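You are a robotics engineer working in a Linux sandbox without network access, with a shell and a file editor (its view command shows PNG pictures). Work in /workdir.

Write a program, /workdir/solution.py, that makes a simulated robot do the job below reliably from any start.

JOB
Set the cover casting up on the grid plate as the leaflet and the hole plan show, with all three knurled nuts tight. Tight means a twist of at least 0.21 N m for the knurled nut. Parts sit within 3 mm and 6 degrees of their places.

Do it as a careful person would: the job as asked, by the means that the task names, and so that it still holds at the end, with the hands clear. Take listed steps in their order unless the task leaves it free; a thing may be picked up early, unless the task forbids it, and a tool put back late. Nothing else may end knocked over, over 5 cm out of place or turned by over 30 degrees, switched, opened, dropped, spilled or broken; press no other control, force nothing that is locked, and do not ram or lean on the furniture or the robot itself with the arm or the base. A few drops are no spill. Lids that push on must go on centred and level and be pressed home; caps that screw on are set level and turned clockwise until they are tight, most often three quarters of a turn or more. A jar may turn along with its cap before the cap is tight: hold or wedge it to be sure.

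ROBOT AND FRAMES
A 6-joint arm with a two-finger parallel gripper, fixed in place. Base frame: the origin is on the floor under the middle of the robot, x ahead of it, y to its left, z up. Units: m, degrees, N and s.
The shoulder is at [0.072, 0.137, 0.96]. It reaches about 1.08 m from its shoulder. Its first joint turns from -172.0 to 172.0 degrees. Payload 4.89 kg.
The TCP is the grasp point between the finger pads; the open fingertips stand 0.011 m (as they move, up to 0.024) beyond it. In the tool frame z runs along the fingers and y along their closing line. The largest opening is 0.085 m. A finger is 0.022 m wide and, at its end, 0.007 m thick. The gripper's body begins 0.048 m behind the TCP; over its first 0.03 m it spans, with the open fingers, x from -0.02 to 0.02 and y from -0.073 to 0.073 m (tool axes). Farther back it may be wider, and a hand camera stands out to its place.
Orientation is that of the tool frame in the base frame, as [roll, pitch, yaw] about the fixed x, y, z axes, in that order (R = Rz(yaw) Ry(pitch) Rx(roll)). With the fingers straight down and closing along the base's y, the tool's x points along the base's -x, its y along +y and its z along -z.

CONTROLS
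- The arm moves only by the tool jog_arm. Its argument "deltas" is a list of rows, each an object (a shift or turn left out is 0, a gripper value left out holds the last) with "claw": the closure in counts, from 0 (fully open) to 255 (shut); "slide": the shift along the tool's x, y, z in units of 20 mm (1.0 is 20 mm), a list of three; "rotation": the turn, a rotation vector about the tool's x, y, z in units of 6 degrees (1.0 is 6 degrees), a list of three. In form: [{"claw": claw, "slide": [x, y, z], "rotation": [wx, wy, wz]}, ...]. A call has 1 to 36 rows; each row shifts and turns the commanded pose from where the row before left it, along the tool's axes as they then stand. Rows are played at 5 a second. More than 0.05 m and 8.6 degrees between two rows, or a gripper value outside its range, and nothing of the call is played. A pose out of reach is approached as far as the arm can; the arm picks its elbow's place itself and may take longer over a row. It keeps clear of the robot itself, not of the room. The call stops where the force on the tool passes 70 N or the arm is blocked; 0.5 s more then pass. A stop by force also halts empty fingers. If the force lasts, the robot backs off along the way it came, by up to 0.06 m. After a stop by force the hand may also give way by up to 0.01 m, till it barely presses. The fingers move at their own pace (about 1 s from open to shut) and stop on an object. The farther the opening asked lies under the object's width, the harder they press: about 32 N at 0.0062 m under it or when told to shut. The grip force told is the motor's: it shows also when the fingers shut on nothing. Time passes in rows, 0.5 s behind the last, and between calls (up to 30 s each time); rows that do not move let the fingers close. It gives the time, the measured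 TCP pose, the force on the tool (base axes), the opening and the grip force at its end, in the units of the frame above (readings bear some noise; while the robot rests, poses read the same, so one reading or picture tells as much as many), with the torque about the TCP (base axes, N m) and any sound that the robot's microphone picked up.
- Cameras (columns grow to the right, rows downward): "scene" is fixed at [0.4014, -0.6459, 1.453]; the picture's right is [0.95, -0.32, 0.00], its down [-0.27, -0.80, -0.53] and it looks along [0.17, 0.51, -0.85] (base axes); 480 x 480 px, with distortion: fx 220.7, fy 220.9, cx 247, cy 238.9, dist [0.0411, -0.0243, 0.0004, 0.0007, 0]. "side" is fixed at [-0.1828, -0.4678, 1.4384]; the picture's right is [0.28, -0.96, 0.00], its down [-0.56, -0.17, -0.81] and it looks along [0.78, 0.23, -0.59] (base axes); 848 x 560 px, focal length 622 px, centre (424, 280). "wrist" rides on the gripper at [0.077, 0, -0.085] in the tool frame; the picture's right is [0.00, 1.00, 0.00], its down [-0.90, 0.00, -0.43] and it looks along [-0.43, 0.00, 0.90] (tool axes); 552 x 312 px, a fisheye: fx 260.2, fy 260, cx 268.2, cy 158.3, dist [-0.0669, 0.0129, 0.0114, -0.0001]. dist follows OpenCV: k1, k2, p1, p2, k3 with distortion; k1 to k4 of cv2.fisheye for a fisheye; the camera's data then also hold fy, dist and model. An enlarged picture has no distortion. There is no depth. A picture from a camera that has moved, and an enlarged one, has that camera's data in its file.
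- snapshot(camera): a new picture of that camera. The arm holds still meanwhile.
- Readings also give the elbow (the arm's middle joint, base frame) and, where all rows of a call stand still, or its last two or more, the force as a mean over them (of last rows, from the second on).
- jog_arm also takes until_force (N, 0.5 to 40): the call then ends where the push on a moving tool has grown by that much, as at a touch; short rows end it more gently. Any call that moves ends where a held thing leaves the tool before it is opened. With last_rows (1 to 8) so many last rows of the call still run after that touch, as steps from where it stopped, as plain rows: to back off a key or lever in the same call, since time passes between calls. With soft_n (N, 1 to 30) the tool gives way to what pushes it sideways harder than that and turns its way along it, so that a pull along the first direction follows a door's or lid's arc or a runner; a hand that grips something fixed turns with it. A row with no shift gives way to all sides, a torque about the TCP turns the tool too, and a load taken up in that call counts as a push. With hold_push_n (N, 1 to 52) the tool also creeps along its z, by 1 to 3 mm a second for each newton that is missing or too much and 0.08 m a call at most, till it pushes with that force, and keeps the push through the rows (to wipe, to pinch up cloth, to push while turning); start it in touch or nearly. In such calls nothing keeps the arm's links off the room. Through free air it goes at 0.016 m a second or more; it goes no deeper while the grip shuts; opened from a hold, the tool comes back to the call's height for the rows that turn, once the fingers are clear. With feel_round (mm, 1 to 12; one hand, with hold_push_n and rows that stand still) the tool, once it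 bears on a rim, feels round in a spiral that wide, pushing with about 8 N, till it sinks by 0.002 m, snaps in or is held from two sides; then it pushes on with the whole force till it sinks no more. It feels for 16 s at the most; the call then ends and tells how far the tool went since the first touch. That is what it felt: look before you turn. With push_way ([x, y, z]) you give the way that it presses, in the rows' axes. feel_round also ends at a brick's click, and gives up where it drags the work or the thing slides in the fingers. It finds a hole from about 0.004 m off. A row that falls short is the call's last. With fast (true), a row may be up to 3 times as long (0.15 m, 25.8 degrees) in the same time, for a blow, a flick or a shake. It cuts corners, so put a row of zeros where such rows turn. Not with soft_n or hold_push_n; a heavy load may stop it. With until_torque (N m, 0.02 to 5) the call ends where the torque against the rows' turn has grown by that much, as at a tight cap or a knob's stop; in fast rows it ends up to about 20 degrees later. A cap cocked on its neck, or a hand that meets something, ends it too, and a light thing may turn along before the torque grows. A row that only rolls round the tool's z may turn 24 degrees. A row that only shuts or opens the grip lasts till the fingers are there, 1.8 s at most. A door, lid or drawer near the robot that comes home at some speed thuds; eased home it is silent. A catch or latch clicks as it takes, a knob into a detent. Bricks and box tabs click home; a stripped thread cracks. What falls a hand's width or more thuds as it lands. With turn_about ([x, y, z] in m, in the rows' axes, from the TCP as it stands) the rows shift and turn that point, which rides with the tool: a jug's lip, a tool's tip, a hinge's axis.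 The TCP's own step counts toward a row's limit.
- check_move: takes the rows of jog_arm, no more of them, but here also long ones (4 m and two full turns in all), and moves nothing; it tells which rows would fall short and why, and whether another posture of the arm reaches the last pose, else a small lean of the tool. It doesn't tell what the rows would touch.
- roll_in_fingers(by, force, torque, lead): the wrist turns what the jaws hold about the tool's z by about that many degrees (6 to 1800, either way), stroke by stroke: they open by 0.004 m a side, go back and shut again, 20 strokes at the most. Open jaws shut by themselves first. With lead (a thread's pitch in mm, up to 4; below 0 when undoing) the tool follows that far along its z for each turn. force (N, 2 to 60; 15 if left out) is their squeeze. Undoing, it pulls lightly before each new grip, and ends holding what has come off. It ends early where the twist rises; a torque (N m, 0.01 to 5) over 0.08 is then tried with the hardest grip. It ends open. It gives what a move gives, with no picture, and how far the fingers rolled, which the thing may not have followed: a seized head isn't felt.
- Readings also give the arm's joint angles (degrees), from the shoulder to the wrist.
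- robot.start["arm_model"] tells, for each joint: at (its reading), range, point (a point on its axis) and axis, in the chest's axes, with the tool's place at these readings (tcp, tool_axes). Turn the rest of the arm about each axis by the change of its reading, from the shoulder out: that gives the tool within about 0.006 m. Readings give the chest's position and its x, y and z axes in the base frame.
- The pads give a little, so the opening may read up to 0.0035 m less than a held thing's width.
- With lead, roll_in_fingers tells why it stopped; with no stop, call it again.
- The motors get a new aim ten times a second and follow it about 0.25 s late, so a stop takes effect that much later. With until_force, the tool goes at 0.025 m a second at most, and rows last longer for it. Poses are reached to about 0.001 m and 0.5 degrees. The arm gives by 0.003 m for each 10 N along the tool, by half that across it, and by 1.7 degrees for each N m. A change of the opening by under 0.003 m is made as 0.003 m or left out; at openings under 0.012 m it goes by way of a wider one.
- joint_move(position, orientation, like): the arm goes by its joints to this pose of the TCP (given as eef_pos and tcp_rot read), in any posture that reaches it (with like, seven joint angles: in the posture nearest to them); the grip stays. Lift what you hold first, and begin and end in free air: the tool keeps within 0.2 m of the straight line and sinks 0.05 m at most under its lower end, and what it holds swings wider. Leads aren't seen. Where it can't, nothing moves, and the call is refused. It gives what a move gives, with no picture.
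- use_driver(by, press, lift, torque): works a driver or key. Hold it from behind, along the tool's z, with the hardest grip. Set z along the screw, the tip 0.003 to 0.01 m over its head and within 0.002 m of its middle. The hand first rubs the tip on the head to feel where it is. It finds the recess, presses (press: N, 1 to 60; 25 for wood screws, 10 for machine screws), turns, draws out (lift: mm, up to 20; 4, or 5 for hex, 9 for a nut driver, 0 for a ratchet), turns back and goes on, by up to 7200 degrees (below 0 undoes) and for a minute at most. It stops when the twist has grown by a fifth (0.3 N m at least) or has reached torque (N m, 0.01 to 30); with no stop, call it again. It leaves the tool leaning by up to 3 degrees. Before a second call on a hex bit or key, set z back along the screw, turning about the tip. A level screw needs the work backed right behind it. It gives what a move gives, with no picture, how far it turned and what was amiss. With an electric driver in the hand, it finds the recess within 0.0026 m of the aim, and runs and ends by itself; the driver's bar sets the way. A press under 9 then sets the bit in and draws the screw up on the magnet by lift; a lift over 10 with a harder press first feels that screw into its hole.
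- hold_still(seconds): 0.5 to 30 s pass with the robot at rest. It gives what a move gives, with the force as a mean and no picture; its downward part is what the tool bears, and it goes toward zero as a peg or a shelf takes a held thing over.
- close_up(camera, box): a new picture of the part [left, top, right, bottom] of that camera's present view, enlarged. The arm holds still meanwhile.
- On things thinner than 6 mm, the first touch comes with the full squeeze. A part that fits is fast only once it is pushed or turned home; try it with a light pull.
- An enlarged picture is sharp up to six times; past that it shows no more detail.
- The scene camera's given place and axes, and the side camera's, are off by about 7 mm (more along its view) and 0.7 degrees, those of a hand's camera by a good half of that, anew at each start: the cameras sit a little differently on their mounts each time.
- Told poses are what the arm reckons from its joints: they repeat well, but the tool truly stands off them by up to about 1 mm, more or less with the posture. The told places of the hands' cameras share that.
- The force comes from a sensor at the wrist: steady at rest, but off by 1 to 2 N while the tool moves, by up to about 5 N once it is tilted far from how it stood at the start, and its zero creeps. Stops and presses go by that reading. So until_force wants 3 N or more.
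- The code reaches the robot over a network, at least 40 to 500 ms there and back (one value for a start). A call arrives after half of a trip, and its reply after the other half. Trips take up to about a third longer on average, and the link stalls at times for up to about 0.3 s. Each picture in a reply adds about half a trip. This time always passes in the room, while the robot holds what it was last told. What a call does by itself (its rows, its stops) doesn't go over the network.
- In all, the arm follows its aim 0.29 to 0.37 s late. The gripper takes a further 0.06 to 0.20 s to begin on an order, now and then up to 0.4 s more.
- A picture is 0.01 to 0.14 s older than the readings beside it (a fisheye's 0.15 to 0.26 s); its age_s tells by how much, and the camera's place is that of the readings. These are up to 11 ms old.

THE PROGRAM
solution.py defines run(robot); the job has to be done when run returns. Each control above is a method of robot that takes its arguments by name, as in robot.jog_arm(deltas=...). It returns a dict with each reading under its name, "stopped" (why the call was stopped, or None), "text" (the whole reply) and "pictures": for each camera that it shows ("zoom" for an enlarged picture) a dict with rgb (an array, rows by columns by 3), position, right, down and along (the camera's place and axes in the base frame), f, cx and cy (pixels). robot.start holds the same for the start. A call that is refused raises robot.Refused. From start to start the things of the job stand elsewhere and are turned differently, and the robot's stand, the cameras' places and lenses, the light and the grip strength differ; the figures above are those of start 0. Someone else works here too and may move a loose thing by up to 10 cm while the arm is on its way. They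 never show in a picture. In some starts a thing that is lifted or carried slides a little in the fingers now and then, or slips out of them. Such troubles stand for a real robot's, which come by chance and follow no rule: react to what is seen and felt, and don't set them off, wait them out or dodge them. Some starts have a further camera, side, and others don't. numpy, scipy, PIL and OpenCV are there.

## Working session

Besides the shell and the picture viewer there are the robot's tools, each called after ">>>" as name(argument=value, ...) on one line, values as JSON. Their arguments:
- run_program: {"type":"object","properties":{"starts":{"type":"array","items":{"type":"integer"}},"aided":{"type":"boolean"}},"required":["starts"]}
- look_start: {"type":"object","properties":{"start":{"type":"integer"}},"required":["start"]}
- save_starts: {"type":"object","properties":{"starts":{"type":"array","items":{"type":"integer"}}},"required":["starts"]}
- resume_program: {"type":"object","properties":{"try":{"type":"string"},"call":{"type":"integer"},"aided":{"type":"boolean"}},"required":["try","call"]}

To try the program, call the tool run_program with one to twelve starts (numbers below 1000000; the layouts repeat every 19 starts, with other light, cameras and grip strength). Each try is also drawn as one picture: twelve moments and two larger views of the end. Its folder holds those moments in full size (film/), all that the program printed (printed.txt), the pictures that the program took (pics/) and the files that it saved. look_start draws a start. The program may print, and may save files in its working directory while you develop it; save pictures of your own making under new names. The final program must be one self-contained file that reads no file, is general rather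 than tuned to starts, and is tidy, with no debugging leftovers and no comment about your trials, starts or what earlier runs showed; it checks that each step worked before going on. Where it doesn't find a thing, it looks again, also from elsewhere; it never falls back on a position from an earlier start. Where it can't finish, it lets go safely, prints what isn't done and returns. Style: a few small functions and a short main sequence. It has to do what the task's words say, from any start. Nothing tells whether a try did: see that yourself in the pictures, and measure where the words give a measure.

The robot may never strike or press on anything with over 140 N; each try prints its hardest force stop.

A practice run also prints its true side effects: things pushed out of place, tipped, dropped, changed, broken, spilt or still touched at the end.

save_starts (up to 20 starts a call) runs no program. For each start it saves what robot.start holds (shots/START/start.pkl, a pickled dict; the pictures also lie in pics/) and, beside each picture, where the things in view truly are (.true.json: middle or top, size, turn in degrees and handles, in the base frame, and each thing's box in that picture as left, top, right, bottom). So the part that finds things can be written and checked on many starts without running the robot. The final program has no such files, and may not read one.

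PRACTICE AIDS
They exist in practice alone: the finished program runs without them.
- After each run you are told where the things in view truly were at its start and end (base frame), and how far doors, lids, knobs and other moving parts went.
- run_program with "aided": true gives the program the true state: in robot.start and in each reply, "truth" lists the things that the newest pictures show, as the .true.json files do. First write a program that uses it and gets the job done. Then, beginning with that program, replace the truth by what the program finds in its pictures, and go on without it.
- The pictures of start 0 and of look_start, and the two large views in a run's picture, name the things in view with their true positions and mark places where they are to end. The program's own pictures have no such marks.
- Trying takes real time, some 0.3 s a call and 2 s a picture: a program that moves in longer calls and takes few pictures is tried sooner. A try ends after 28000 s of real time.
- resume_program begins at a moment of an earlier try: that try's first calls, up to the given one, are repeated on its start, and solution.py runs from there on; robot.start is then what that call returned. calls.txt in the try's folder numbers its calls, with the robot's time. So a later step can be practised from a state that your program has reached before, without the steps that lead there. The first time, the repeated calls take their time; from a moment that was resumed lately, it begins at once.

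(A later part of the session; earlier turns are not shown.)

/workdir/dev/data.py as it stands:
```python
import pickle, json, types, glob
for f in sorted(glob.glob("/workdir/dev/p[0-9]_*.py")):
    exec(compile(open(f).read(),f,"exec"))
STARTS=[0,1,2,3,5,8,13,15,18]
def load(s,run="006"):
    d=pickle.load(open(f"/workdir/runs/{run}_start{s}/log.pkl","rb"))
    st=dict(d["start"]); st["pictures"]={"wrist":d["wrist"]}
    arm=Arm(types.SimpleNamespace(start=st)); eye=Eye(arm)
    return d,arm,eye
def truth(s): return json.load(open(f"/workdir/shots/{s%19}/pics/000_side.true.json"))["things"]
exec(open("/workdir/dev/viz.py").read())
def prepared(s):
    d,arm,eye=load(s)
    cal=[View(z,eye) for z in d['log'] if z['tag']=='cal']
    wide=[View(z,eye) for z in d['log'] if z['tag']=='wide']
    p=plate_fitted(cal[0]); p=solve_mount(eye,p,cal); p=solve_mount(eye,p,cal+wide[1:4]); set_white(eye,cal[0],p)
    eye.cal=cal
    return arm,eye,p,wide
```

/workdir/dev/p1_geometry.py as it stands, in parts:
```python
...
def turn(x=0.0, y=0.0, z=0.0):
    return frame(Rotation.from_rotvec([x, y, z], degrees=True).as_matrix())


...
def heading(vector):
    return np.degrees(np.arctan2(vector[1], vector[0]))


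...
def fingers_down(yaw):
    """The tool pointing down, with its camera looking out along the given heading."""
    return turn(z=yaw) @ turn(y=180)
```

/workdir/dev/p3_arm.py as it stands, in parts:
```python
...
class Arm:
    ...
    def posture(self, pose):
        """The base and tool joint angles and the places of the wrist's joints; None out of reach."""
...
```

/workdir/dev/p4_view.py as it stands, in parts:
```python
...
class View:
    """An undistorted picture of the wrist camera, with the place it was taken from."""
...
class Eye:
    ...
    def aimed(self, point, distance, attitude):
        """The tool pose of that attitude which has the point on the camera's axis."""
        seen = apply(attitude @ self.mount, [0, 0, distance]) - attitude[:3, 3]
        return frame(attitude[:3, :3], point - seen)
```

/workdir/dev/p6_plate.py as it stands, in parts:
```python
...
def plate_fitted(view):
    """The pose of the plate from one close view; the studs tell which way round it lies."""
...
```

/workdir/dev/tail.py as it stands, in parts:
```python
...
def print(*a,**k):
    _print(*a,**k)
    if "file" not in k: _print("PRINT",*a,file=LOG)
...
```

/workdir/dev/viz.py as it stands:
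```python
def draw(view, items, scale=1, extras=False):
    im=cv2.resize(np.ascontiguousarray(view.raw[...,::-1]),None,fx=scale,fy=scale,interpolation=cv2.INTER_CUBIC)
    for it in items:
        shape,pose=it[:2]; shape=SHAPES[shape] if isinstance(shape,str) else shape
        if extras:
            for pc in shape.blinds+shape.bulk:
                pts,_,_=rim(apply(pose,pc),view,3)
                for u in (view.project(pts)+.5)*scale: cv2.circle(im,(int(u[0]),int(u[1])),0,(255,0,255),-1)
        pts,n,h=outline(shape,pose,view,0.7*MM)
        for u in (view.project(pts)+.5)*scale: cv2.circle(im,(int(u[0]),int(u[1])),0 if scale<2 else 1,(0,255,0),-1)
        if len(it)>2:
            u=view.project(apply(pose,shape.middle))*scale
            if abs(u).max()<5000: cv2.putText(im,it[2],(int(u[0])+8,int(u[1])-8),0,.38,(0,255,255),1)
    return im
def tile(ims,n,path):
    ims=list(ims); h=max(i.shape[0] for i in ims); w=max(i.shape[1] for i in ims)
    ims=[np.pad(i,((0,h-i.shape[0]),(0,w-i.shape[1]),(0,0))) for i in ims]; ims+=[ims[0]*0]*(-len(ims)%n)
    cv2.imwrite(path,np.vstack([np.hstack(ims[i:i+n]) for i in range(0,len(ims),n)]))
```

View /workdir/v/a.jpg

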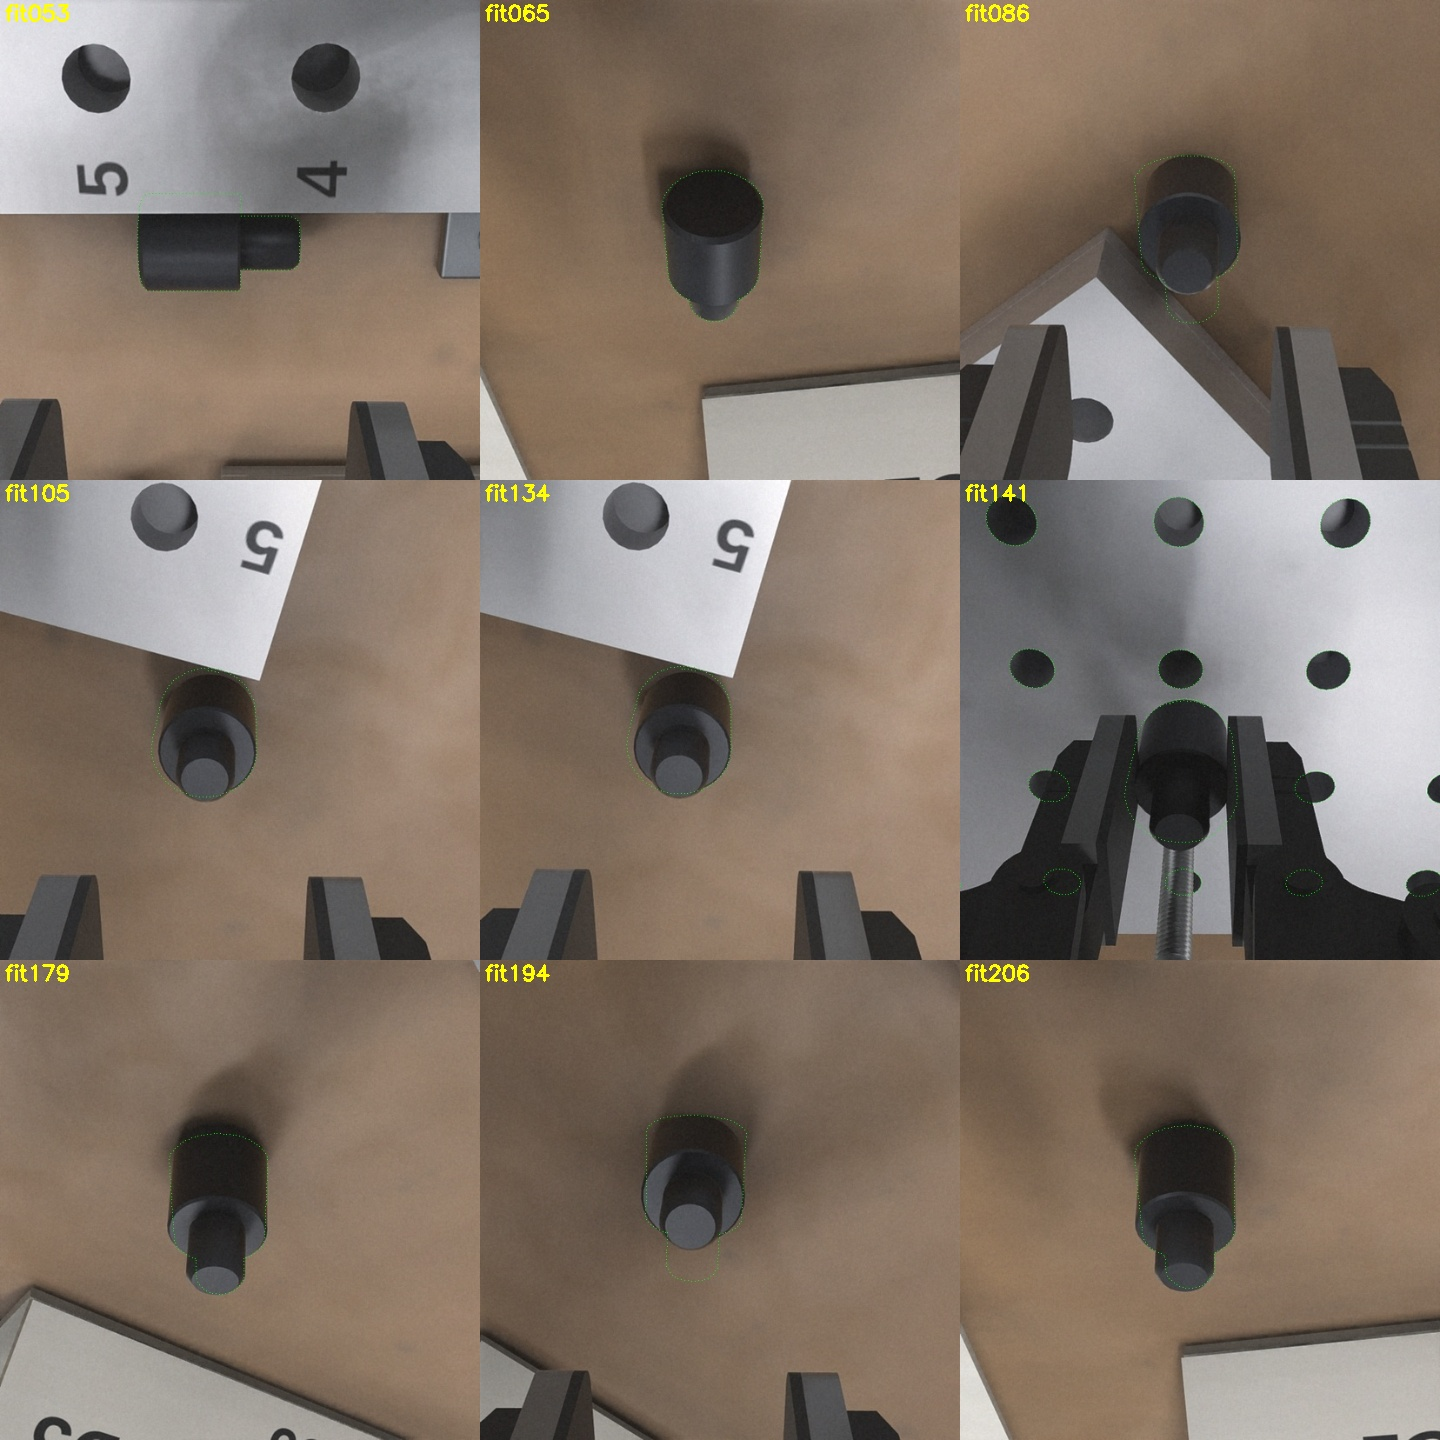

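```bash
cd /workdir/runs/008_start13; ls fit*; python3 -c "
import cv2,numpy as np,glob
fs=sorted(glob.glob('fit*.jpg'))[:9]
ims=[cv2.resize(cv2.imread(f),(480,480)) for f in fs]
for i,f in zip(ims,fs): cv2.putText(i,f,(5,20),0,.7,(0,255,255),2)
cv2.imwrite('/workdir/v/a.jpg',np.vstack([np.hstack(ims[i:i+3]) for i in (0,3,6)]))
"; cat ../008_start6/log.txt | cut -c1-300
```

```text
fit023.jpg
fit030.jpg
fit035.jpg
fit037.jpg
fit044.jpg
fit049.jpg
fit051.jpg
fit067.jpg
fit085.jpg
fit099.jpg
fit115.jpg
fit133.jpg
fit147.jpg
  #1 t=3 jog_arm rows=12  pos=[0.3344, -0.439, 1.1197] F=[0.1, -0.2, -0.2] T=[0.04, -0.01, 0.0] w=0.0852 g=0.2 stop=None
  #3 t=6 jog_arm rows=4  pos=[0.2789, -0.4687, 1.1196] F=[0.3, 0.4, -0.2] T=[-0.05, 0.04, 0.0] w=0.0852 g=0.1 stop=None
  #5 t=9 jog_arm rows=9  pos=[0.5084, -0.2587, 1.1201] F=[-0.1, -0.2, -0.2] T=[0.04, -0.02, 0.01] w=0.0852 g=0.1 stop=None
  #7 t=11 jog_arm rows=8  pos=[0.7292, -0.3045, 0.9748] F=[-0.3, 0.4, 0.3] T=[-0.06, -0.04, 0.0] w=0.0852 g=0.0 stop=None
  #9 t=16 jog_arm rows=13  pos=[0.7547, -0.3787, 0.9013] F=[-0.2, 0.2, 0.3] T=[-0.03, -0.04, 0.01] w=0.0852 g=0.1 stop=None
  #11 t=19 jog_arm rows=15  pos=[0.7944, -0.3691, 0.9048] F=[0.0, 0.4, 2.5] T=[-0.12, -0.07, 0.02] w=0.0852 g=0.0 stop=None
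PRINT Stopped: a move fell short. Not done: button at C1, button at E1, button at D3, dowel at C3, dowel at E2, heel at A1, heel at G1, heel at D5, casting at D2, clamp at B1, clamp at F1, clamp at D4, washer at B1, washer at F1, washer at D4, nut at B1, nut at F1, nut at D4, ball at G5
free_hand 
  #12 t=20 jog_arm rows=1  pos=[0.7943, -0.3687, 0.9046] F=[0.0, 0.4, 2.3] T=[-0.1, -0.07, 0.01] w=0.0852 g=0.0 stop=None
  #13 t=21 jog_arm rows=6  pos=[0.7926, -0.368, 0.9165] F=[0.2, 0.2, 1.7] T=[-0.06, -0.03, 0.02] w=0.0852 g=0.1 stop=None
  TROUBLE in free_hand : a move fell short
Traceback (most recent call last):
  File "solution.py", line 1212, in run
    job.get_bearings()
    ~~~~~~~~~~~~~~~~^^
  File "solution.py", line 1027, in get_bearings
    self.arm.move(self.eye.aimed(plate[:3, 3], 0.26, fingers_down(heading(plate[:3, 1]) + yaw) @ turn(y=lean)))
    ~~~~~~~~~~~~~^^^^^^^^^^^^^^^^^^^^^^^^^^^^^^^^^^^^^^^^^^^^^^^^^^^^^^^^^^^^^^^^^^^^^^^^^^^^^^^^^^^^^^^^^^^^^^
  File "solution.py", line 316, in move
    raise Trouble(stopped or "a move fell short")
<run_path>.Trouble: a move fell short

During handling of the above exception, another exception occurred:

Traceback (most recent call last):
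  File "solution.py", line 1289, in run
    try: _run(rec)
         ~~~~^^^^^
  File "solution.py", line 1219, in run
    job.free_hand()
    ~~~~~~~~~~~~~^^
  File "solution.py", line 1260, in g
    try: return f(self,*a,**k)
                ~^^^^^^^^^^^^^
  File "solution.py", line 1177, in free_hand
    self.let_go(self.arm.opening if self.arm.gripping else 0)
    ~~~~~~~~~~~^^^^^^^^^^^^^^^^^^^^^^^^^^^^^^^^^^^^^^^^^^^^^^
  File "solution.py", line 1142, in let_go
    self.arm.move(raised(self.arm.pose, 0.05), stride=0.015)
    ~~~~~~~~~~~~~^^^^^^^^^^^^^^^^^^^^^^^^^^^^^^^^^^^^^^^^^^^
  File "solution.py", line 316, in move
    raise Trouble(stopped or "a move fell short")
<run_path>.Trouble: a move fell short

PRINT  job.free_hand()
    ~~~~~~~~~~~~~^^
  File "solution.py", line 1260, in g
    try: return f(self,*a,**k)
                ~^^^^^^^^^^^^^
  File "solution.py", line 1177, in free_hand
    self.let_go(self.arm.opening if self.arm.gripping else 0)
    ~~~~~~~~~~~^^^^^^^^^^^^^^^^^^^^^^^^^^^^^^^^^^^^^^^^^^^^^^
  File "solution.py", line 1142, in let_go
    self.arm.move(raised(self.arm.pose, 0.05), stride=0.015)
    ~~~~~~~~~~~~~^^^^^^^^^^^^^^^^^^^^^^^^^^^^^^^^^^^^^^^^^^^
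  File "solution.py", line 316, in move
    raise Trouble(stopped or "a move fell short")
<run_path>.Trouble: a move fell short
```

View /workdir/v/a.jpg

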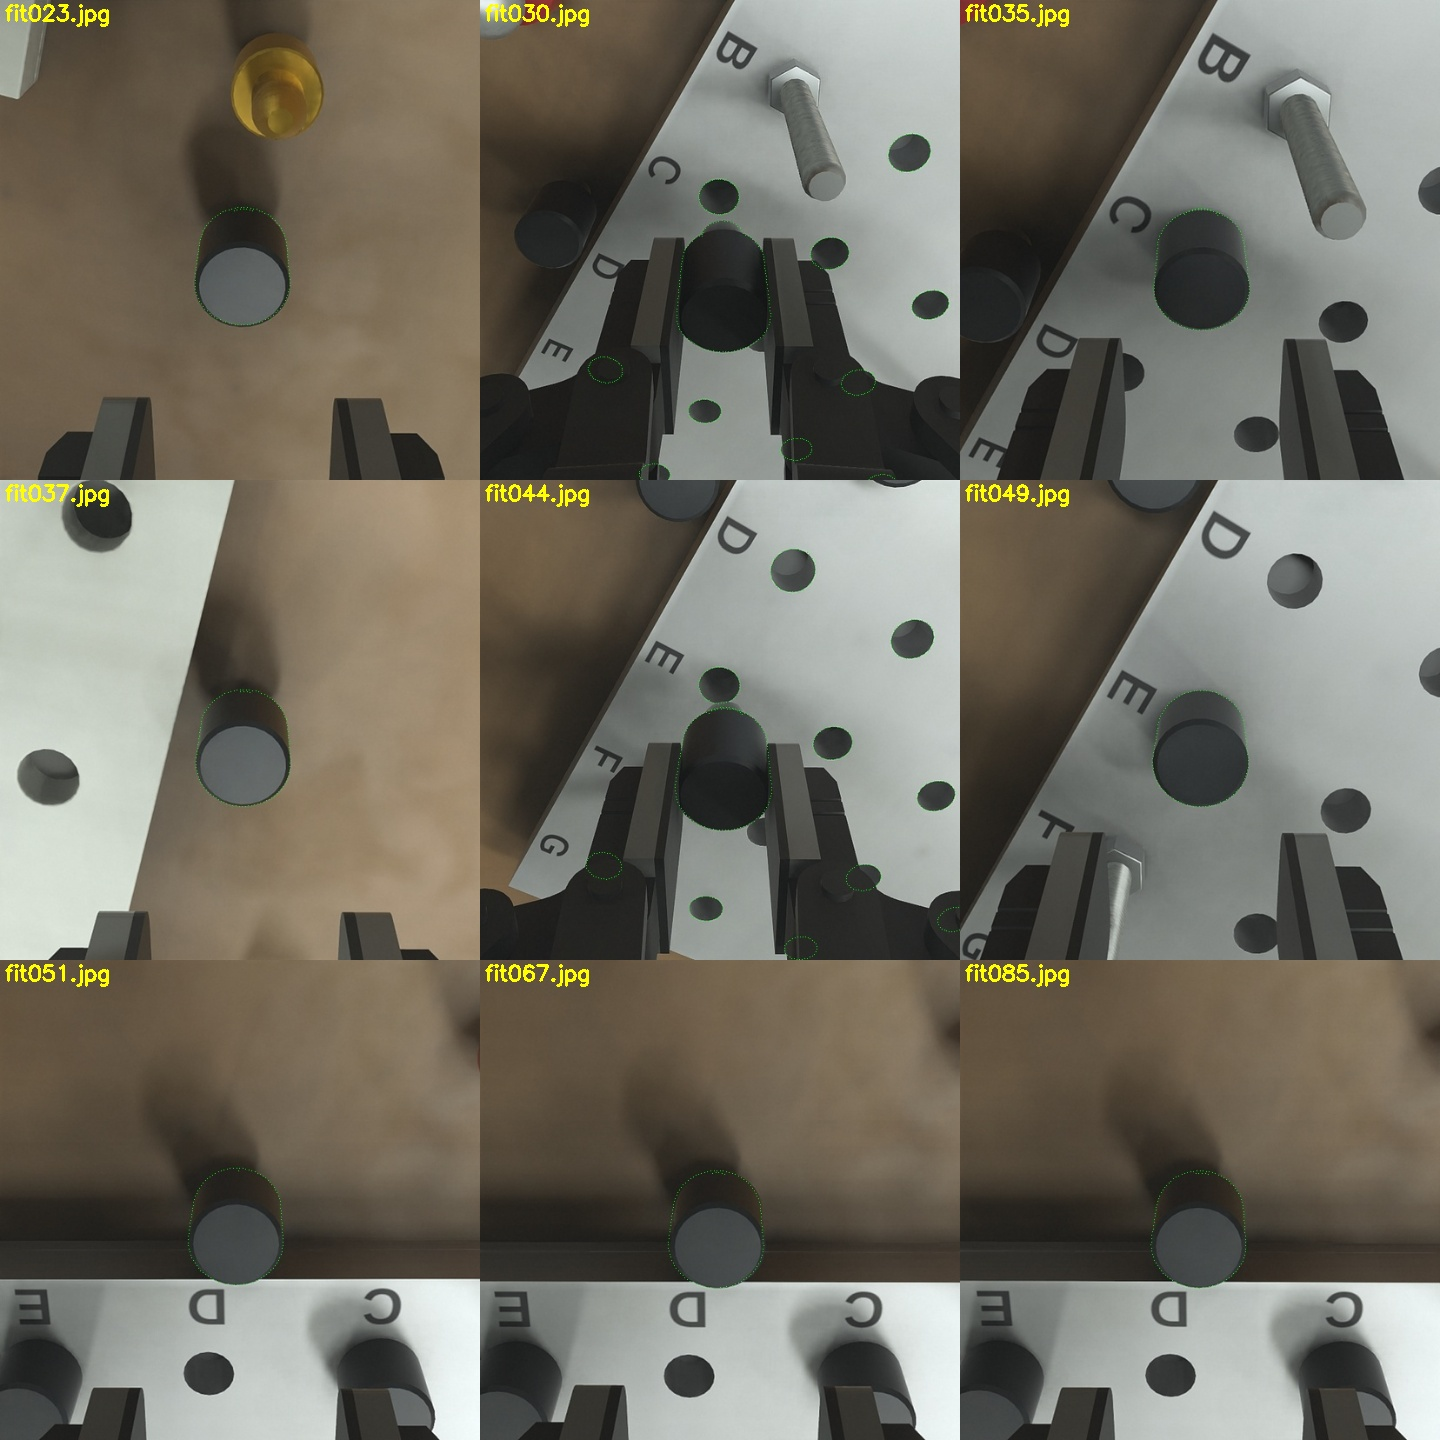

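```bash
cd /workdir/dev; cat > /tmp/t1.py <<'E'
exec(open("/workdir/dev/data.py").read())
d,arm,eye=load(6,"008")
print(arm.shoulder,arm.links,arm.side_step,arm.wrist_link,arm.hand_length)
print(open("/workdir/runs/008_start6/calls.txt").read()[-1500:])
for n,z,w in d["pics"]:
    v=View(z,eye); print(n,v.hand[:3,3].round(3),v.hand[:3,2].round(2),arm.posture(v.hand) is not None)
v=View(d["pics"][-2][1],eye)
eye.correction=np.eye(4)
p=plate_fitted(v); print(p)
for yaw,lean in ((80,0),(0,20),(-80,0),(0,-20)):
    t=eye.aimed(p[:3,3],0.26,fingers_down(heading(p[:3,1])+yaw)@turn(y=lean)); print(t[:3,3],t[:3,2],arm.posture(t))
E
python3 /tmp/t1.py
```

```text
[ 6.000e-02 -1.000e-04  9.599e-01] [np.float64(0.4249417824600904), np.float64(0.39207424158454446)] 0.13397985 0.09993856477061099 0.24212166
1 3.2 s jog_arm
2 3.4 s close_up
3 5.5 s jog_arm
4 5.6 s close_up
5 8.6 s jog_arm
6 8.7 s close_up
7 11.4 s jog_arm
8 11.5 s close_up
9 15.5 s jog_arm
10 15.7 s close_up
11 19.2 s jog_arm
12 20.1 s jog_arm
13 21.3 s jog_arm

2 [ 0.335 -0.438  1.12 ] [-0. -0. -1.] True
4 [ 0.28  -0.468  1.12 ] [ 0.01 -0.   -1.  ] True
6 [ 0.509 -0.258  1.12 ] [-0.01  0.   -1.  ] True
8 [ 0.73  -0.304  0.975] [ 0.  0. -1.] True
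10 [ 0.755 -0.379  0.901] [-0. -0. -1.] True
[[-0.70683207  0.70738041  0.00117493  0.78590577]
 [-0.70737863 -0.70682369 -0.00396788 -0.35692828]
 [-0.00197633 -0.00363575  0.99999144  0.74650458]
 [ 0.          0.          0.          1.        ]]
[ 0.75443227 -0.37875457  0.90120156] [ 1.00289533e-16  7.02823402e-17 -1.00000000e+00] (np.float64(-38.35471325791373), np.float64(-73.37726836713334), array([[ 0.75443227, -0.37875457,  1.14332322],
       [ 0.67606203, -0.31673988,  1.14332322],
       [ 0.59292376, -0.42180476,  1.14332322]]))
[ 0.79800705 -0.36875359  0.90497176] [-0.24193995  0.24174954 -0.93969262] None
[ 0.80801615 -0.32565369  0.90120156] [-7.02033583e-17 -1.00344837e-16 -1.00000000e+00] (np.float64(-32.972469642599165), np.float64(92.00497524818122), array([[ 0.80801615, -0.32565369,  1.14332322],
       [ 0.72417447, -0.27126353,  1.14332322],
       [ 0.65125782, -0.38366353,  1.14332322]]))
[ 0.72315229 -0.29395774  0.87877263] [ 0.24193995 -0.24174954 -0.93969262] (np.float64(-33.186388900825136), np.float64(11.098164475481996), array([[ 0.66457338, -0.23542494,  1.10629257],
       [ 0.5857867 , -0.1838951 ,  1.07275079],
       [ 0.51245089, -0.29602208,  1.07275079]]))
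```

```bash
cd /workdir/runs; for spec in "0 150 162" "1 84 92" "1 303 312" "4 20 28" "8 212 220" "8 279 287" "15 196 204"; do set -- $spec; echo "=== start $1"; awk -v a="#$2 " -v b="#$3 " 'index($0,a){p=1} p{print} index($0,b){if(p&&$1 ~ /^#/)exit}' 008_start$1/log.txt | cut -c1-200; grep -A1 -m40 "^stock" 008_start$1/log.txt | grep ^stock | tail -n +2 | cut -c78-500; done
```

```text
=== start 0
  #150 t=317 jog_arm rows=6  pos=[0.682, -0.186, 0.8665] F=[0.4, 0.0, -0.2] T=[-0.01, 0.05, -0.02] w=0.0471 g=0.0 stop=None
  fit #151 casting q=0.90 d=[0.  0.3 0.5] r=[0.1 0.1 0.1]
install ======== ('clamp', 'B1', 30, 0)
pick clamp at [355.  74. -16.] cost 2.4 lean 0/0
  #152 t=324 jog_arm rows=19  pos=[0.5082, -0.5172, 0.8623] F=[0.2, 0.1, -0.1] T=[-0.01, 0.04, 0.01] w=0.0292 g=0.0 stop=None
  #153 t=325 jog_arm rows=3  pos=[0.5104, -0.5182, 0.8377] F=[0.0, -0.2, -0.3] T=[0.02, 0.0, 0.01] w=0.0292 g=0.1 stop=None
  match 0.93 d=[ 0. -2.]
  fit #154 clamp q=1.00 d=[ 0.2 -0.8 -0.5] r=[ 0.   0.  -0.2]
  #155 t=327 jog_arm rows=3  pos=[0.5105, -0.5183, 0.8112] F=[-0.1, 0.4, -0.2] T=[-0.08, -0.02, 0.01] w=0.0292 g=0.0 stop=None
  #156 t=330 jog_arm rows=14 {'until_force': 5} pos=[0.51, -0.5187, 0.7671] F=[0.2, 0.3, 0.0] T=[-0.06, 0.02, 0.01] w=0.0292 g=0.0 stop=None
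  #157 t=332 jog_arm rows=1  pos=[0.51, -0.5187, 0.7671] F=[0.3, 0.4, 0.0] T=[-0.06, 0.04, 0.02] w=0.0 g=23.6 stop=None
  TROUBLE in pick : the fingers did not get round the clamp
PRINT clamp for B1: the fingers did not get round the clamp
free_hand 
  #158 t=333 jog_arm rows=1  pos=[0.51, -0.5188, 0.7671] F=[0.4, 0.5, 0.0] T=[-0.09, 0.06, 0.02] w=0.008 g=0.1 stop=None
  #159 t=335 jog_arm rows=6  pos=[0.5097, -0.518, 0.817] F=[0.1, -0.3, -0.5] T=[0.03, 0.0, -0.02] w=0.008 g=0.0 stop=None
  #160 t=337 jog_arm rows=9  pos=[0.447, -0.5464, 1.0519] F=[0.1, 0.6, 0.2] T=[-0.09, 0.0, 0.0] w=0.0849 g=0.1 stop=None
  #162 t=340 jog_arm rows=7  pos=[0.5655, -0.4286, 1.0532] F=[-0.3, -0.3, -0.2] T=[0.02, -0.05, 0.0] w=0.0849 g=0.0 stop=None
.] washer[344. -50.] washer[ 344. -150.] washer[ 344. -100.] clamp[287. -15.] clamp[421.  96.] clamp[ 174. -132.] nut[ 246. -169.] nut[ 431. -117.] nut[192.   3.] ball[-190.  -67.]
=== start 1
  #84 t=198 jog_arm rows=3  pos=[0.8903, 0.015, 0.8237] F=[-0.1, -0.2, 0.9] T=[0.01, -0.01, 0.0] w=0.0252 g=0.1 stop=None
  #85 t=201 jog_arm rows=14 {'until_force': 5} pos=[0.8912, 0.0148, 0.7782] F=[0.2, 0.4, 0.5] T=[-0.07, 0.03, 0.0] w=0.0252 g=0.1 stop=None
  #86 t=203 jog_arm rows=1  pos=[0.8912, 0.0148, 0.7782] F=[-0.2, 0.2, 0.7] T=[-0.04, -0.03, -0.01] w=0.018 g=44.6 stop=None
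  #87 t=205 jog_arm rows=6  pos=[0.8909, 0.0151, 0.8082] F=[-0.4, -0.1, -0.2] T=[0.02, -0.05, -0.03] w=0.0092 g=36.0 stop=stopped in row 6: the held thing left the tool; the commanded pose is now the 
  TROUBLE in pick : stopped in row 6: the held thing left the tool; the commanded pose is now the measured one
PRINT dowel for E2: stopped in row 6: the held thing left the tool; the commanded pose is now the measured one
free_hand 
  #88 t=207 jog_arm rows=6  pos=[0.891, 0.0153, 0.8429] F=[-0.2, 0.1, -0.5] T=[-0.04, -0.05, -0.01] w=0.0092 g=44.1 stop=None
put_down at [210.  80.  17.]
  #89 t=211 jog_arm rows=18  pos=[0.5743, -0.4379, 0.8761] F=[0.2, 0.5, 0.3] T=[-0.05, 0.03, 0.01] w=0.0 g=32.5 stop=stopped in row 14: the held thing left the tool; the commanded pose is now the meas
  TROUBLE in put_down : stopped in row 14: the held thing left the tool; the commanded pose is now the measured one
  TROUBLE in free_hand : stopped in row 14: the held thing left the tool; the commanded pose is now the measured one
PRINT dowel for E2: stopped in row 14: the held thing left the tool; the commanded pose is now the measured one
free_hand 
  #90 t=213 jog_arm rows=1  pos=[0.5743, -0.4378, 0.8762] F=[0.5, -0.1, 0.4] T=[0.02, 0.07, 0.0] w=0.0079 g=0.1 stop=None
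  #91 t=215 jog_arm rows=6  pos=[0.5744, -0.4379, 0.9261] F=[-0.4, 0.1, -0.4] T=[-0.02, -0.04, -0.03] w=0.0079 g=0.1 stop=None
  #92 t=220 jog_arm rows=11  pos=[0.2987, -0.6105, 1.0515] F=[-0.2, 0.2, 0.1] T=[-0.04, -0.02, -0.02] w=0.0851 g=0.2 stop=None
.] casting[238. -35.] washer[ 345. -150.] washer[345. -50.] washer[ 345. -100.] clamp[ -40. -165.] clamp[ 107. -177.] clamp[ 244. -153.] nut[449. -91.] nut[436.  55.] nut[305.  89.] heel[-292.   93.]L heel[-191. -110.] heel[-427.  103.] dowel[283.  88.]L ball[-56. 155.]
.] nut[422.   1.] nut[306.  89.] ball[-57. 155.]
=== start 1
  #303 t=878 jog_arm rows=6  pos=[0.6048, -0.208, 0.8935] F=[1.2, -0.7, 0.7] T=[0.12, 0.18, -0.03] w=0.0445 g=0.1 stop=None
  fit #304 nut q=0.68 d=[-0.2 -0.3 -0.3] r=[-0. -0.  0.]
install ======== ('nut', 'F1', 49, 0)
pick nut at [449. -91. -13.] cost 0.3 lean 0/0
  #305 t=883 jog_arm rows=15  pos=[0.2217, -0.5755, 0.8622] F=[1.0, -0.2, 0.9] T=[0.04, 0.17, -0.01] w=0.0364 g=0.0 stop=None
  #306 t=885 jog_arm rows=3  pos=[0.2229, -0.5761, 0.839] F=[0.8, 0.0, 1.0] T=[0.02, 0.13, 0.01] w=0.0364 g=0.1 stop=None
  match 0.87 d=[0. 0.]
  fit #307 nut q=0.76 d=[-0.1 -0.3 -0.5] r=[-0.  0. -0.]
  #308 t=886 jog_arm rows=3  pos=[0.2236, -0.5762, 0.8142] F=[0.6, -1.0, 0.7] T=[0.15, 0.1, 0.02] w=0.0364 g=0.1 stop=None
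  #309 t=890 jog_arm rows=14 {'until_force': 5} pos=[0.2234, -0.5766, 0.7684] F=[0.7, -0.6, 0.9] T=[0.08, 0.12, -0.01] w=0.0364 g=0.0 stop=None
  #310 t=892 jog_arm rows=1  pos=[0.2234, -0.5766, 0.7684] F=[0.7, -0.3, 0.7] T=[0.04, 0.12, -0.01] w=0.0 g=36.2 stop=None
  TROUBLE in pick : the fingers did not get round the nut
PRINT nut for F1: the fingers did not get round the nut
free_hand 
  #311 t=893 jog_arm rows=1  pos=[0.2234, -0.5766, 0.7684] F=[0.8, -0.3, 0.8] T=[0.03, 0.14, -0.01] w=0.0079 g=0.1 stop=None
  #312 t=895 jog_arm rows=6  pos=[0.2232, -0.5764, 0.8184] F=[0.5, -0.2, 0.4] T=[0.02, 0.07, -0.02] w=0.0079 g=0.0 stop=None
.] casting[238. -35.] washer[ 345. -150.] washer[345. -50.] washer[ 345. -100.] clamp[ -40. -165.] clamp[ 107. -177.] clamp[ 244. -153.] nut[449. -91.] nut[436.  55.] nut[305.  89.] heel[-292.   93.]L heel[-191. -110.] heel[-427.  103.] dowel[283.  88.]L ball[-56. 155.]
.] nut[422.   1.] nut[306.  89.] ball[-57. 155.]
=== start 4
.] casting[236.  88.] washer[ 345. -150.] washer[345. -50.] washer[ 345. -100.] clamp[230. -43.] clamp[464. -70.] clamp[ 222. -108.] nut[ 502. -188.] nut[484.  80.] nut[ 428. -192.] heel[-291.  112.] heel[-442.  -69.] heel[-178. -101.] dowel[-252. -143.] dowel[-195.  105.] ball[  -1. -120.] button[-378.  104.] button[-391. -150.]L button[-204. -215.]
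=== start 8
  #212 t=458 jog_arm rows=3  pos=[0.3259, -0.3891, 0.8488] F=[-0.3, 0.2, -0.1] T=[-0.01, -0.03, 0.01] w=0.0317 g=0.1 stop=None
  match 0.95 d=[0. 0.]
  fit #213 washer q=0.94 d=[ 0.2 -0.5 -0.5] r=[0. 0. 0.]
  #214 t=459 jog_arm rows=3  pos=[0.3275, -0.3902, 0.8233] F=[-0.4, 0.0, 0.3] T=[0.0, -0.04, 0.02] w=0.0317 g=0.0 stop=None
  #215 t=463 jog_arm rows=14 {'until_force': 5} pos=[0.327, -0.3896, 0.7778] F=[0.2, 0.4, -0.3] T=[-0.06, 0.04, 0.02] w=0.0317 g=0.0 stop=None
  #216 t=464 jog_arm rows=1  pos=[0.327, -0.3896, 0.778] F=[-0.1, 0.7, 0.2] T=[-0.07, 0.01, 0.02] w=0.0241 g=30.8 stop=None
  #217 t=466 jog_arm rows=6  pos=[0.3268, -0.3887, 0.8071] F=[0.5, 0.1, -0.5] T=[-0.02, 0.07, 0.01] w=0.0 g=17.2 stop=stopped in row 5: the held thing left the tool; the commanded pose is now the meas
  TROUBLE in pick : stopped in row 5: the held thing left the tool; the commanded pose is now the measured one
PRINT washer for F1: stopped in row 5: the held thing left the tool; the commanded pose is now the measured one
free_hand 
  #218 t=467 jog_arm rows=1  pos=[0.3268, -0.3887, 0.8075] F=[0.6, 0.0, -0.2] T=[0.0, 0.09, 0.01] w=0.0079 g=0.1 stop=None
  #219 t=469 jog_arm rows=6  pos=[0.3269, -0.3886, 0.857] F=[-0.2, 0.2, -0.6] T=[-0.02, -0.03, -0.01] w=0.0079 g=0.3 stop=None
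  #220 t=472 jog_arm rows=9  pos=[0.3768, -0.5461, 1.0532] F=[0.0, 0.0, -0.6] T=[0.0, 0.01, 0.0] w=0.0848 g=0.1 stop=None
.] washer[ 345. -150.] washer[ 345. -100.] nut[423.   1.] nut[ 537. -176.] nut[ 277. -133.] ball[-156.  -31.]L
.] nut[ 537. -176.] nut[392.  -2.] ball[-156.  -31.]L
=== start 8
  fit #279 nut q=0.77 d=[-0.1 -0.4 -0.5] r=[-0.  0. -0.]
  #280 t=746 jog_arm rows=3  pos=[0.3428, -0.5157, 0.8156] F=[0.2, 0.6, 0.9] T=[-0.1, 0.04, 0.02] w=0.0363 g=0.1 stop=None
  #281 t=750 jog_arm rows=14 {'until_force': 5} pos=[0.3428, -0.5159, 0.7698] F=[0.0, 0.1, 0.4] T=[-0.03, 0.01, 0.02] w=0.0363 g=0.1 stop=None
  #282 t=751 jog_arm rows=1  pos=[0.3428, -0.5159, 0.7699] F=[0.0, 0.2, 1.1] T=[-0.04, -0.01, 0.01] w=0.0287 g=30.8 stop=None
  #283 t=753 jog_arm rows=6  pos=[0.3427, -0.516, 0.7992] F=[-0.2, -0.2, -0.9] T=[0.02, -0.02, 0.01] w=0.0281 g=30.4 stop=None
line_up to [ 80. -80.  49.]
  #284 t=755 jog_arm rows=12  pos=[0.4153, -0.3976, 0.8676] F=[-0.2, -0.1, 0.7] T=[0.02, -0.03, 0.0] w=0.0 g=23.3 stop=stopped in row 6: the held thing left the tool; the commanded pose is now the mea
  TROUBLE in line_up : stopped in row 6: the held thing left the tool; the commanded pose is now the measured one
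PRINT nut for F1: stopped in row 6: the held thing left the tool; the commanded pose is now the measured one
free_hand 
  #285 t=756 jog_arm rows=1  pos=[0.4153, -0.3976, 0.8676] F=[-0.5, -0.3, 0.1] T=[0.04, -0.06, 0.0] w=0.0079 g=0.0 stop=None
  #286 t=758 jog_arm rows=6  pos=[0.4154, -0.3978, 0.9175] F=[-0.7, 0.4, -0.4] T=[-0.06, -0.1, 0.01] w=0.0079 g=0.0 stop=None
  #287 t=762 jog_arm rows=8  pos=[0.3772, -0.5464, 1.0531] F=[0.9, -0.1, 0.5] T=[0.0, 0.14, 0.01] w=0.0848 g=0.1 stop=None
.] washer[ 345. -150.] washer[ 345. -100.] nut[423.   1.] nut[ 537. -176.] nut[ 277. -133.] ball[-156.  -31.]L
.] nut[ 537. -176.] nut[392.  -2.] ball[-156.  -31.]L
=== start 15
  #196 t=441 jog_arm rows=3  pos=[0.5161, -0.2978, 0.8361] F=[0.8, 0.3, -0.9] T=[-0.02, 0.08, 0.02] w=0.0296 g=0.1 stop=None
  match 0.96 d=[0. 0.]
  fit #197 clamp q=0.99 d=[ 0.4 -0.2 -0.1] r=[ 0.   0.  -0.2]
  #198 t=443 jog_arm rows=3  pos=[0.5172, -0.2984, 0.8111] F=[0.0, 0.1, 0.2] T=[0.0, 0.0, -0.01] w=0.0296 g=0.0 stop=None
  #199 t=447 jog_arm rows=14 {'until_force': 5} pos=[0.517, -0.2985, 0.7657] F=[0.1, -0.3, -0.1] T=[0.04, 0.02, 0.01] w=0.0296 g=0.0 stop=None
  #200 t=448 jog_arm rows=1  pos=[0.5169, -0.2985, 0.7657] F=[0.1, -0.6, 0.1] T=[0.05, 0.0, 0.01] w=0.0221 g=43.3 stop=None
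  #201 t=450 jog_arm rows=6  pos=[0.517, -0.2987, 0.7953] F=[0.3, 0.4, -0.8] T=[-0.06, 0.05, 0.0] w=0.0 g=18.2 stop=stopped in row 5: the held thing left the tool; the commanded pose is now the measur
  TROUBLE in pick : stopped in row 5: the held thing left the tool; the commanded pose is now the measured one
PRINT clamp for D4: stopped in row 5: the held thing left the tool; the commanded pose is now the measured one
free_hand 
  #202 t=451 jog_arm rows=1  pos=[0.5169, -0.2986, 0.7955] F=[0.3, 0.1, -0.4] T=[-0.02, 0.04, 0.0] w=0.0081 g=0.1 stop=None
  #203 t=453 jog_arm rows=6  pos=[0.5169, -0.299, 0.8454] F=[0.7, -0.1, -0.5] T=[0.0, 0.08, -0.01] w=0.0081 g=0.1 stop=None
  #204 t=457 jog_arm rows=16  pos=[0.4137, -0.7214, 1.0514] F=[0.2, 0.5, -0.7] T=[-0.08, 0.03, 0.01] w=0.0853 g=0.0 stop=None
.] washer[ 345. -150.] washer[345. -50.] washer[ 345. -100.] clamp[  45. -179.] nut[421.  96.] nut[394.  -7.] nut[190. -88.] ball[-310.  131.]
```

```bash
cd /workdir; ls v | head -80; grep -A2 -E "roll_in" runs/008_start5/log.txt | cut -c1-420 | head -30
```

```text
a.jpg
a.png
all.png
b.png
s0.png
s1.png
s13.png
s15.png
s18.png
s2.png
s3.png
s5.png
s8.png
scene0.png
scene1.png
side0.png
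sides1.png
sides2.png
  #250 t=588 roll_in_fingers rows=0 {'by': 1800, 'force': 20, 'torque': 0.35, 'lead': 1.25} pos=[0.5692, -0.1732, 0.8442] F=[-0.4, -0.8, -0.3] T=[0.11, -0.03, 0.02] w=0.0451 g=0.1 stop=None
      ['fingers rolled: 1050.0', 'strokes: 7']
  #251 t=653 roll_in_fingers rows=0 {'by': 1800, 'force': 20, 'torque': 0.35, 'lead': 1.25} pos=[0.5693, -0.173, 0.8408] F=[0.3, -0.3, -0.3] T=[0.04, 0.06, 0.02] w=0.0451 g=0.0 stop=None
      ['fingers rolled: 900.0', 'strokes: 6']
  #252 t=691 roll_in_fingers rows=0 {'by': 1800, 'force': 20, 'torque': 0.35, 'lead': 1.25} pos=[0.5692, -0.1731, 0.8406] F=[-0.4, -0.2, -0.8] T=[0.05, -0.05, 0.01] w=0.0456 g=0.0 stop=the twist at the wrist rose to the torque asked for
      ['fingers rolled: 240.0', 'strokes: 4', 'stopped: the twist at the wrist rose to the torque asked for']
  #253 t=692 jog_arm rows=1  pos=[0.5692, -0.1731, 0.8406] F=[-0.3, -0.1, -0.6] T=[0.03, -0.04, 0.01] w=0.0456 g=0.1 stop=None
--
  #267 t=782 roll_in_fingers rows=0 {'by': 1800, 'force': 20, 'torque': 0.35, 'lead': 1.25} pos=[0.4564, -0.2864, 0.8442] F=[-0.2, -0.1, -0.5] T=[0.02, -0.04, 0.02] w=0.0423 g=0.0 stop=None
      ['fingers rolled: 1060.0', 'strokes: 7']
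  #268 t=845 roll_in_fingers rows=0 {'by': 1800, 'force': 20, 'torque': 0.35, 'lead': 1.25} pos=[0.456, -0.2863, 0.8421] F=[-0.4, 0.0, -0.5] T=[0.03, -0.06, 0.0] w=0.0423 g=0.1 stop=None
      ['fingers rolled: 900.0', 'strokes: 6']
  #269 t=881 roll_in_fingers rows=0 {'by': 1800, 'force': 20, 'torque': 0.35, 'lead': 1.25} pos=[0.4561, -0.2863, 0.8416] F=[-0.6, -0.2, -0.1] T=[0.04, -0.09, 0.01] w=0.0428 g=0.2 stop=the twist at the wrist rose to the torque asked for
      ['fingers rolled: 247.0', 'strokes: 4', 'stopped: the twist at the wrist rose to the torque asked for']
  #270 t=882 jog_arm rows=1  pos=[0.4561, -0.2863, 0.8416] F=[-0.3, 0.4, 0.3] T=[-0.04, -0.04, 0.0] w=0.0428 g=0.0 stop=None
--
  #284 t=971 roll_in_fingers rows=0 {'by': 1800, 'force': 20, 'torque': 0.35, 'lead': 1.25} pos=[0.5961, -0.3145, 0.8454] F=[0.1, -0.4, -0.6] T=[0.07, 0.01, 0.02] w=0.0445 g=0.0 stop=None
      ['fingers rolled: 1050.0', 'strokes: 7']
  #285 t=1034 roll_in_fingers rows=0 {'by': 1800, 'force': 20, 'torque': 0.35, 'lead': 1.25} pos=[0.5974, -0.3141, 0.8422] F=[-0.3, -0.7, -0.4] T=[0.12, -0.04, 0.01] w=0.0445 g=0.1 stop=None
      ['fingers rolled: 900.0', 'strokes: 6']
  #286 t=1070 roll_in_fingers rows=0 {'by': 1800, 'force': 20, 'torque': 0.35, 'lead': 1.25} pos=[0.597, -0.3139, 0.8419] F=[-0.1, -0.6, -0.6] T=[0.07, -0.02, 0.02] w=0.0423 g=0.0 stop=the twist at the wrist rose to the torque asked for
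      ['fingers rolled: 240.0', 'strokes: 4', 'stopped: the twist at the wrist rose to the torque asked for']
  #287 t=1071 jog_arm rows=1  pos=[0.597, -0.3139, 0.8419] F=[0.0, -0.6, -0.5] T=[0.09, -0.01, 0.02] w=0.0423 g=0.0 stop=None
```

```bash
cd /workdir; ls runs/002_start0 runs/002_start0/pics | head -70; ls runs/003_start8/pics | head -30
```

```text
runs/002_start0:
calls.txt
film
film.png
pics
printed.txt
solution.py

runs/002_start0/pics:
000_scene.json
000_scene.png
000_side.json
000_side.png
000_wrist.json
000_wrist.png
001_zoom.json
001_zoom.png
002_zoom.json
002_zoom.png
004_wrist.json
004_wrist.png
005_zoom.json
005_zoom.png
006_zoom.json
006_zoom.png
007_zoom.json
007_zoom.png
008_zoom.json
008_zoom.png
011_zoom.json
011_zoom.png
013_zoom.json
013_zoom.png
000_scene.json
000_scene.png
000_side.json
000_side.png
000_wrist.json
000_wrist.png
001_zoom.json
001_zoom.png
003_zoom.json
003_zoom.png
004_zoom.json
004_zoom.png
005_zoom.json
005_zoom.png
006_zoom.json
006_zoom.png
007_zoom.json
007_zoom.png
008_zoom.json
008_zoom.png
009_zoom.json
009_zoom.png
010_zoom.json
010_zoom.png
011_zoom.json
011_zoom.png
012_zoom.json
012_zoom.png
```

```bash
cd /workdir; python3 -c "
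import cv2,numpy as np,glob
fs=sorted(glob.glob('runs/002_start0/pics/0*_zoom.png'))
ims=[cv2.resize(cv2.imread(f),(400,400)) for f in fs]
for i,f in zip(ims,fs): cv2.putText(i,f[-12:],(5,20),0,.7,(0,255,255),2)
cv2.imwrite('/workdir/v/a.jpg',np.vstack([np.hstack(ims[i:i+4]) for i in (0,4)]))
"
```

```text
(no output)
```

View /workdir/v/a.jpg

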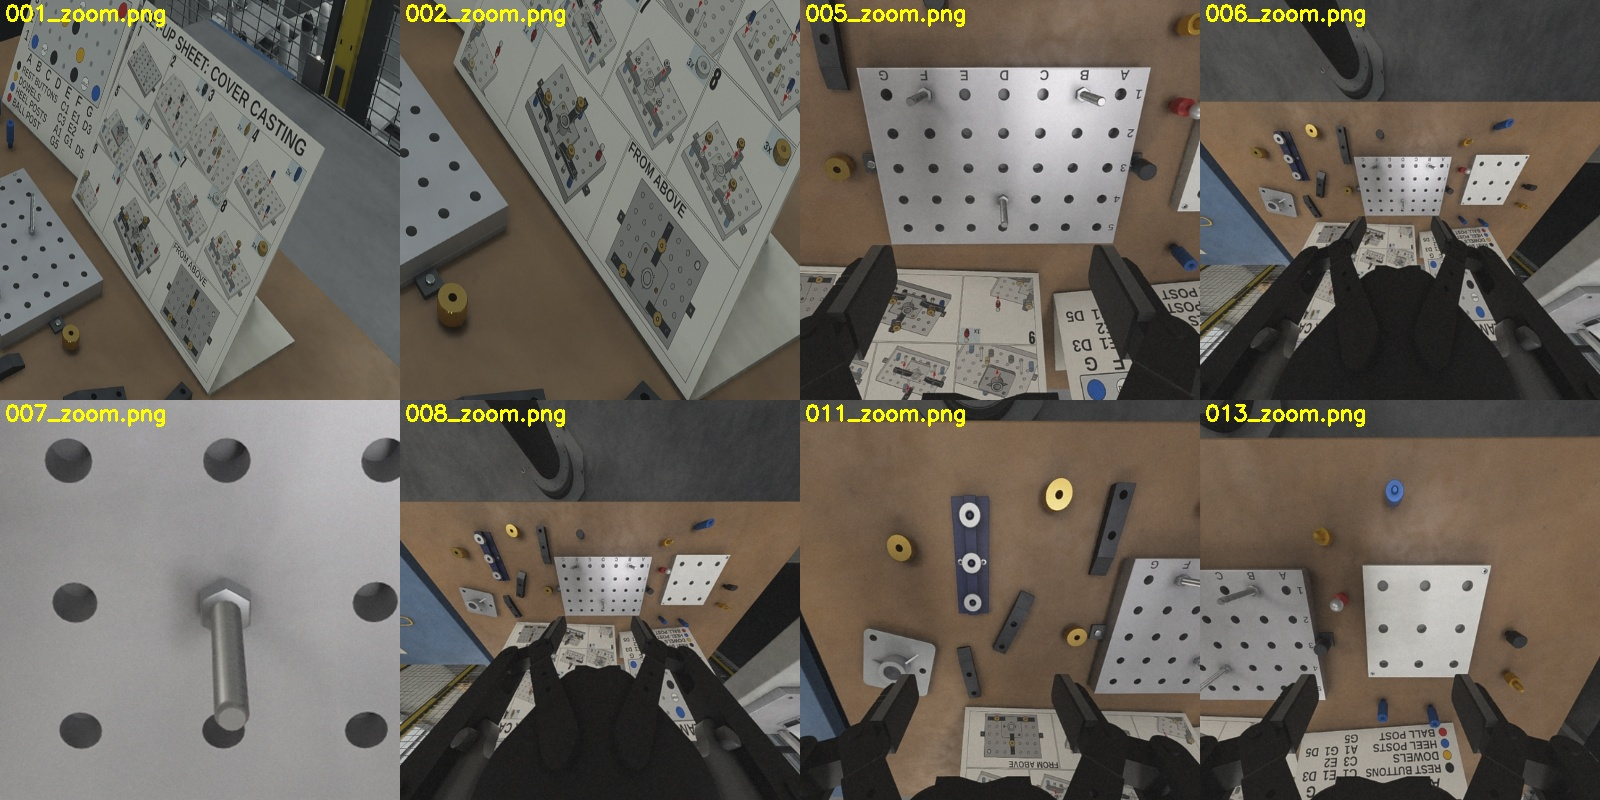

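```bash
cd /workdir/runs; grep -h "fit #.* washer" 008_start{0,2,15,5}/log.txt | cut -c1-90; python3 -c "
import cv2,numpy as np,glob
fs=['008_start0/fit222','008_start0/fit236','008_start2/fit203','008_start2/fit217','008_start15/fit238','008_start15/fit252']
ims=[cv2.resize(cv2.imread(f+'.jpg'),(552,552)) for f in fs]
for i,f in zip(ims,fs): cv2.putText(i,f,(5,20),0,.7,(0,255,255),2)
cv2.imwrite('/workdir/v/a.jpg',np.vstack([np.hstack(ims[i:i+3]) for i in (0,3)]))
"
```

```text
  fit #216 washer q=0.87 d=[-0.8 -0.7  0.1] r=[ 0. -0. -0.]
  fit #222 washer q=0.49 d=[ 1.3 -0.6  0. ] r=[-0.1 -2.8 -0. ]
  fit #227 washer q=0.76 d=[ 0.  -1.1  0.6] r=[ 0. -0.  0.]
  fit #230 washer q=0.82 d=[-0.5 -1.1 -0.2] r=[ 0. -0. -0.]
  fit #236 washer q=0.54 d=[ 4.  -0.6 -1.9] r=[-0. -1. -0.]
  fit #241 washer q=0.87 d=[ 0.1 -0.3  0.5] r=[ 0. -0. -0.]
  fit #244 washer q=0.88 d=[-0.6 -0.8 -0.2] r=[ 0. -0.  0.]
  fit #250 washer q=0.88 d=[-1.5 -1.   1.9] r=[-0.2  0.1  0. ]
  fit #255 washer q=0.79 d=[-1.3  0.1  0.2] r=[-0. -0. -0.]
  fit #197 washer q=0.93 d=[ 0.2 -0.3 -0.4] r=[ 0.  0. -0.]
  fit #203 washer q=0.49 d=[-0.3  0.6  0.1] r=[-0.1  0.3  0. ]
  fit #208 washer q=0.91 d=[ 0.3 -0.6 -0.1] r=[ 0.  0. -0.]
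  fit #211 washer q=0.96 d=[ 0.2 -0.5 -0.4] r=[ 0.  0. -0.]
  fit #217 washer q=0.41 d=[-1.3 -1.9  1.4] r=[-0.3 -0.2 -0. ]
  fit #222 washer q=0.82 d=[ 1.  -0.2  0.5] r=[-0.  0. -0.]
  fit #225 washer q=0.96 d=[ 0.2 -0.4 -0.4] r=[ 0.  0. -0.]
  fit #231 washer q=0.78 d=[-0.4 -0.7  1.4] r=[0.  0.4 0. ]
  fit #236 washer q=0.85 d=[-0.2  0.1 -0.7] r=[0. 0. 0.]
  fit #232 washer q=0.93 d=[ 0.  -0.4 -0.3] r=[0. 0. 0.]
  fit #238 washer q=0.48 d=[-0.5 -0.8 -0.3] r=[0.  1.2 0. ]
  fit #243 washer q=0.90 d=[-0.5 -1.   0.2] r=[ 0. -0. -0.]
  fit #246 washer q=0.96 d=[ 0.1 -0.4 -0.4] r=[0. 0. 0.]
  fit #252 washer q=0.48 d=[0.9 0.3 1. ] r=[-0.4 -0.1 -0. ]
  fit #257 washer q=0.82 d=[1.3 0.5 0.4] r=[-0.  0.  0.]
  fit #260 washer q=0.96 d=[-0.3 -0.3 -0.6] r=[0. 0. 0.]
  fit #266 washer q=0.82 d=[-1.4  0.4  2. ] r=[-0.  -0.3 -0. ]
  fit #271 washer q=0.88 d=[-0.6 -0.3 -0.7] r=[0. 0. 0.]
  fit #198 washer q=0.94 d=[ 0.  -0.4 -0.3] r=[ 0.  0. -0.]
  fit #204 washer q=0.55 d=[ 2.1 -1.3  0.4] r=[0.  0.8 0. ]
  fit #209 washer q=0.90 d=[-0.3 -0.8  0.2] r=[ 0. -0. -0.]
  fit #212 washer q=0.90 d=[-0.  -0.5 -0.3] r=[ 0.  0. -0.]
  fit #218 washer q=0.61 d=[0.1 1.1 1.7] r=[-0.2 -0.1 -0. ]
  fit #223 washer q=0.84 d=[0.8 0.1 0.3] r=[-0.  0. -0.]
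  fit #226 washer q=0.94 d=[ 0.  -0.4 -0.4] r=[ 0.  0. -0.]
  fit #232 washer q=0.74 d=[-0.9 -0.5  0.1] r=[0.2 0.1 0. ]
  fit #237 washer q=0.85 d=[-0.4  0.  -0.6] r=[0. 0. 0.]
```

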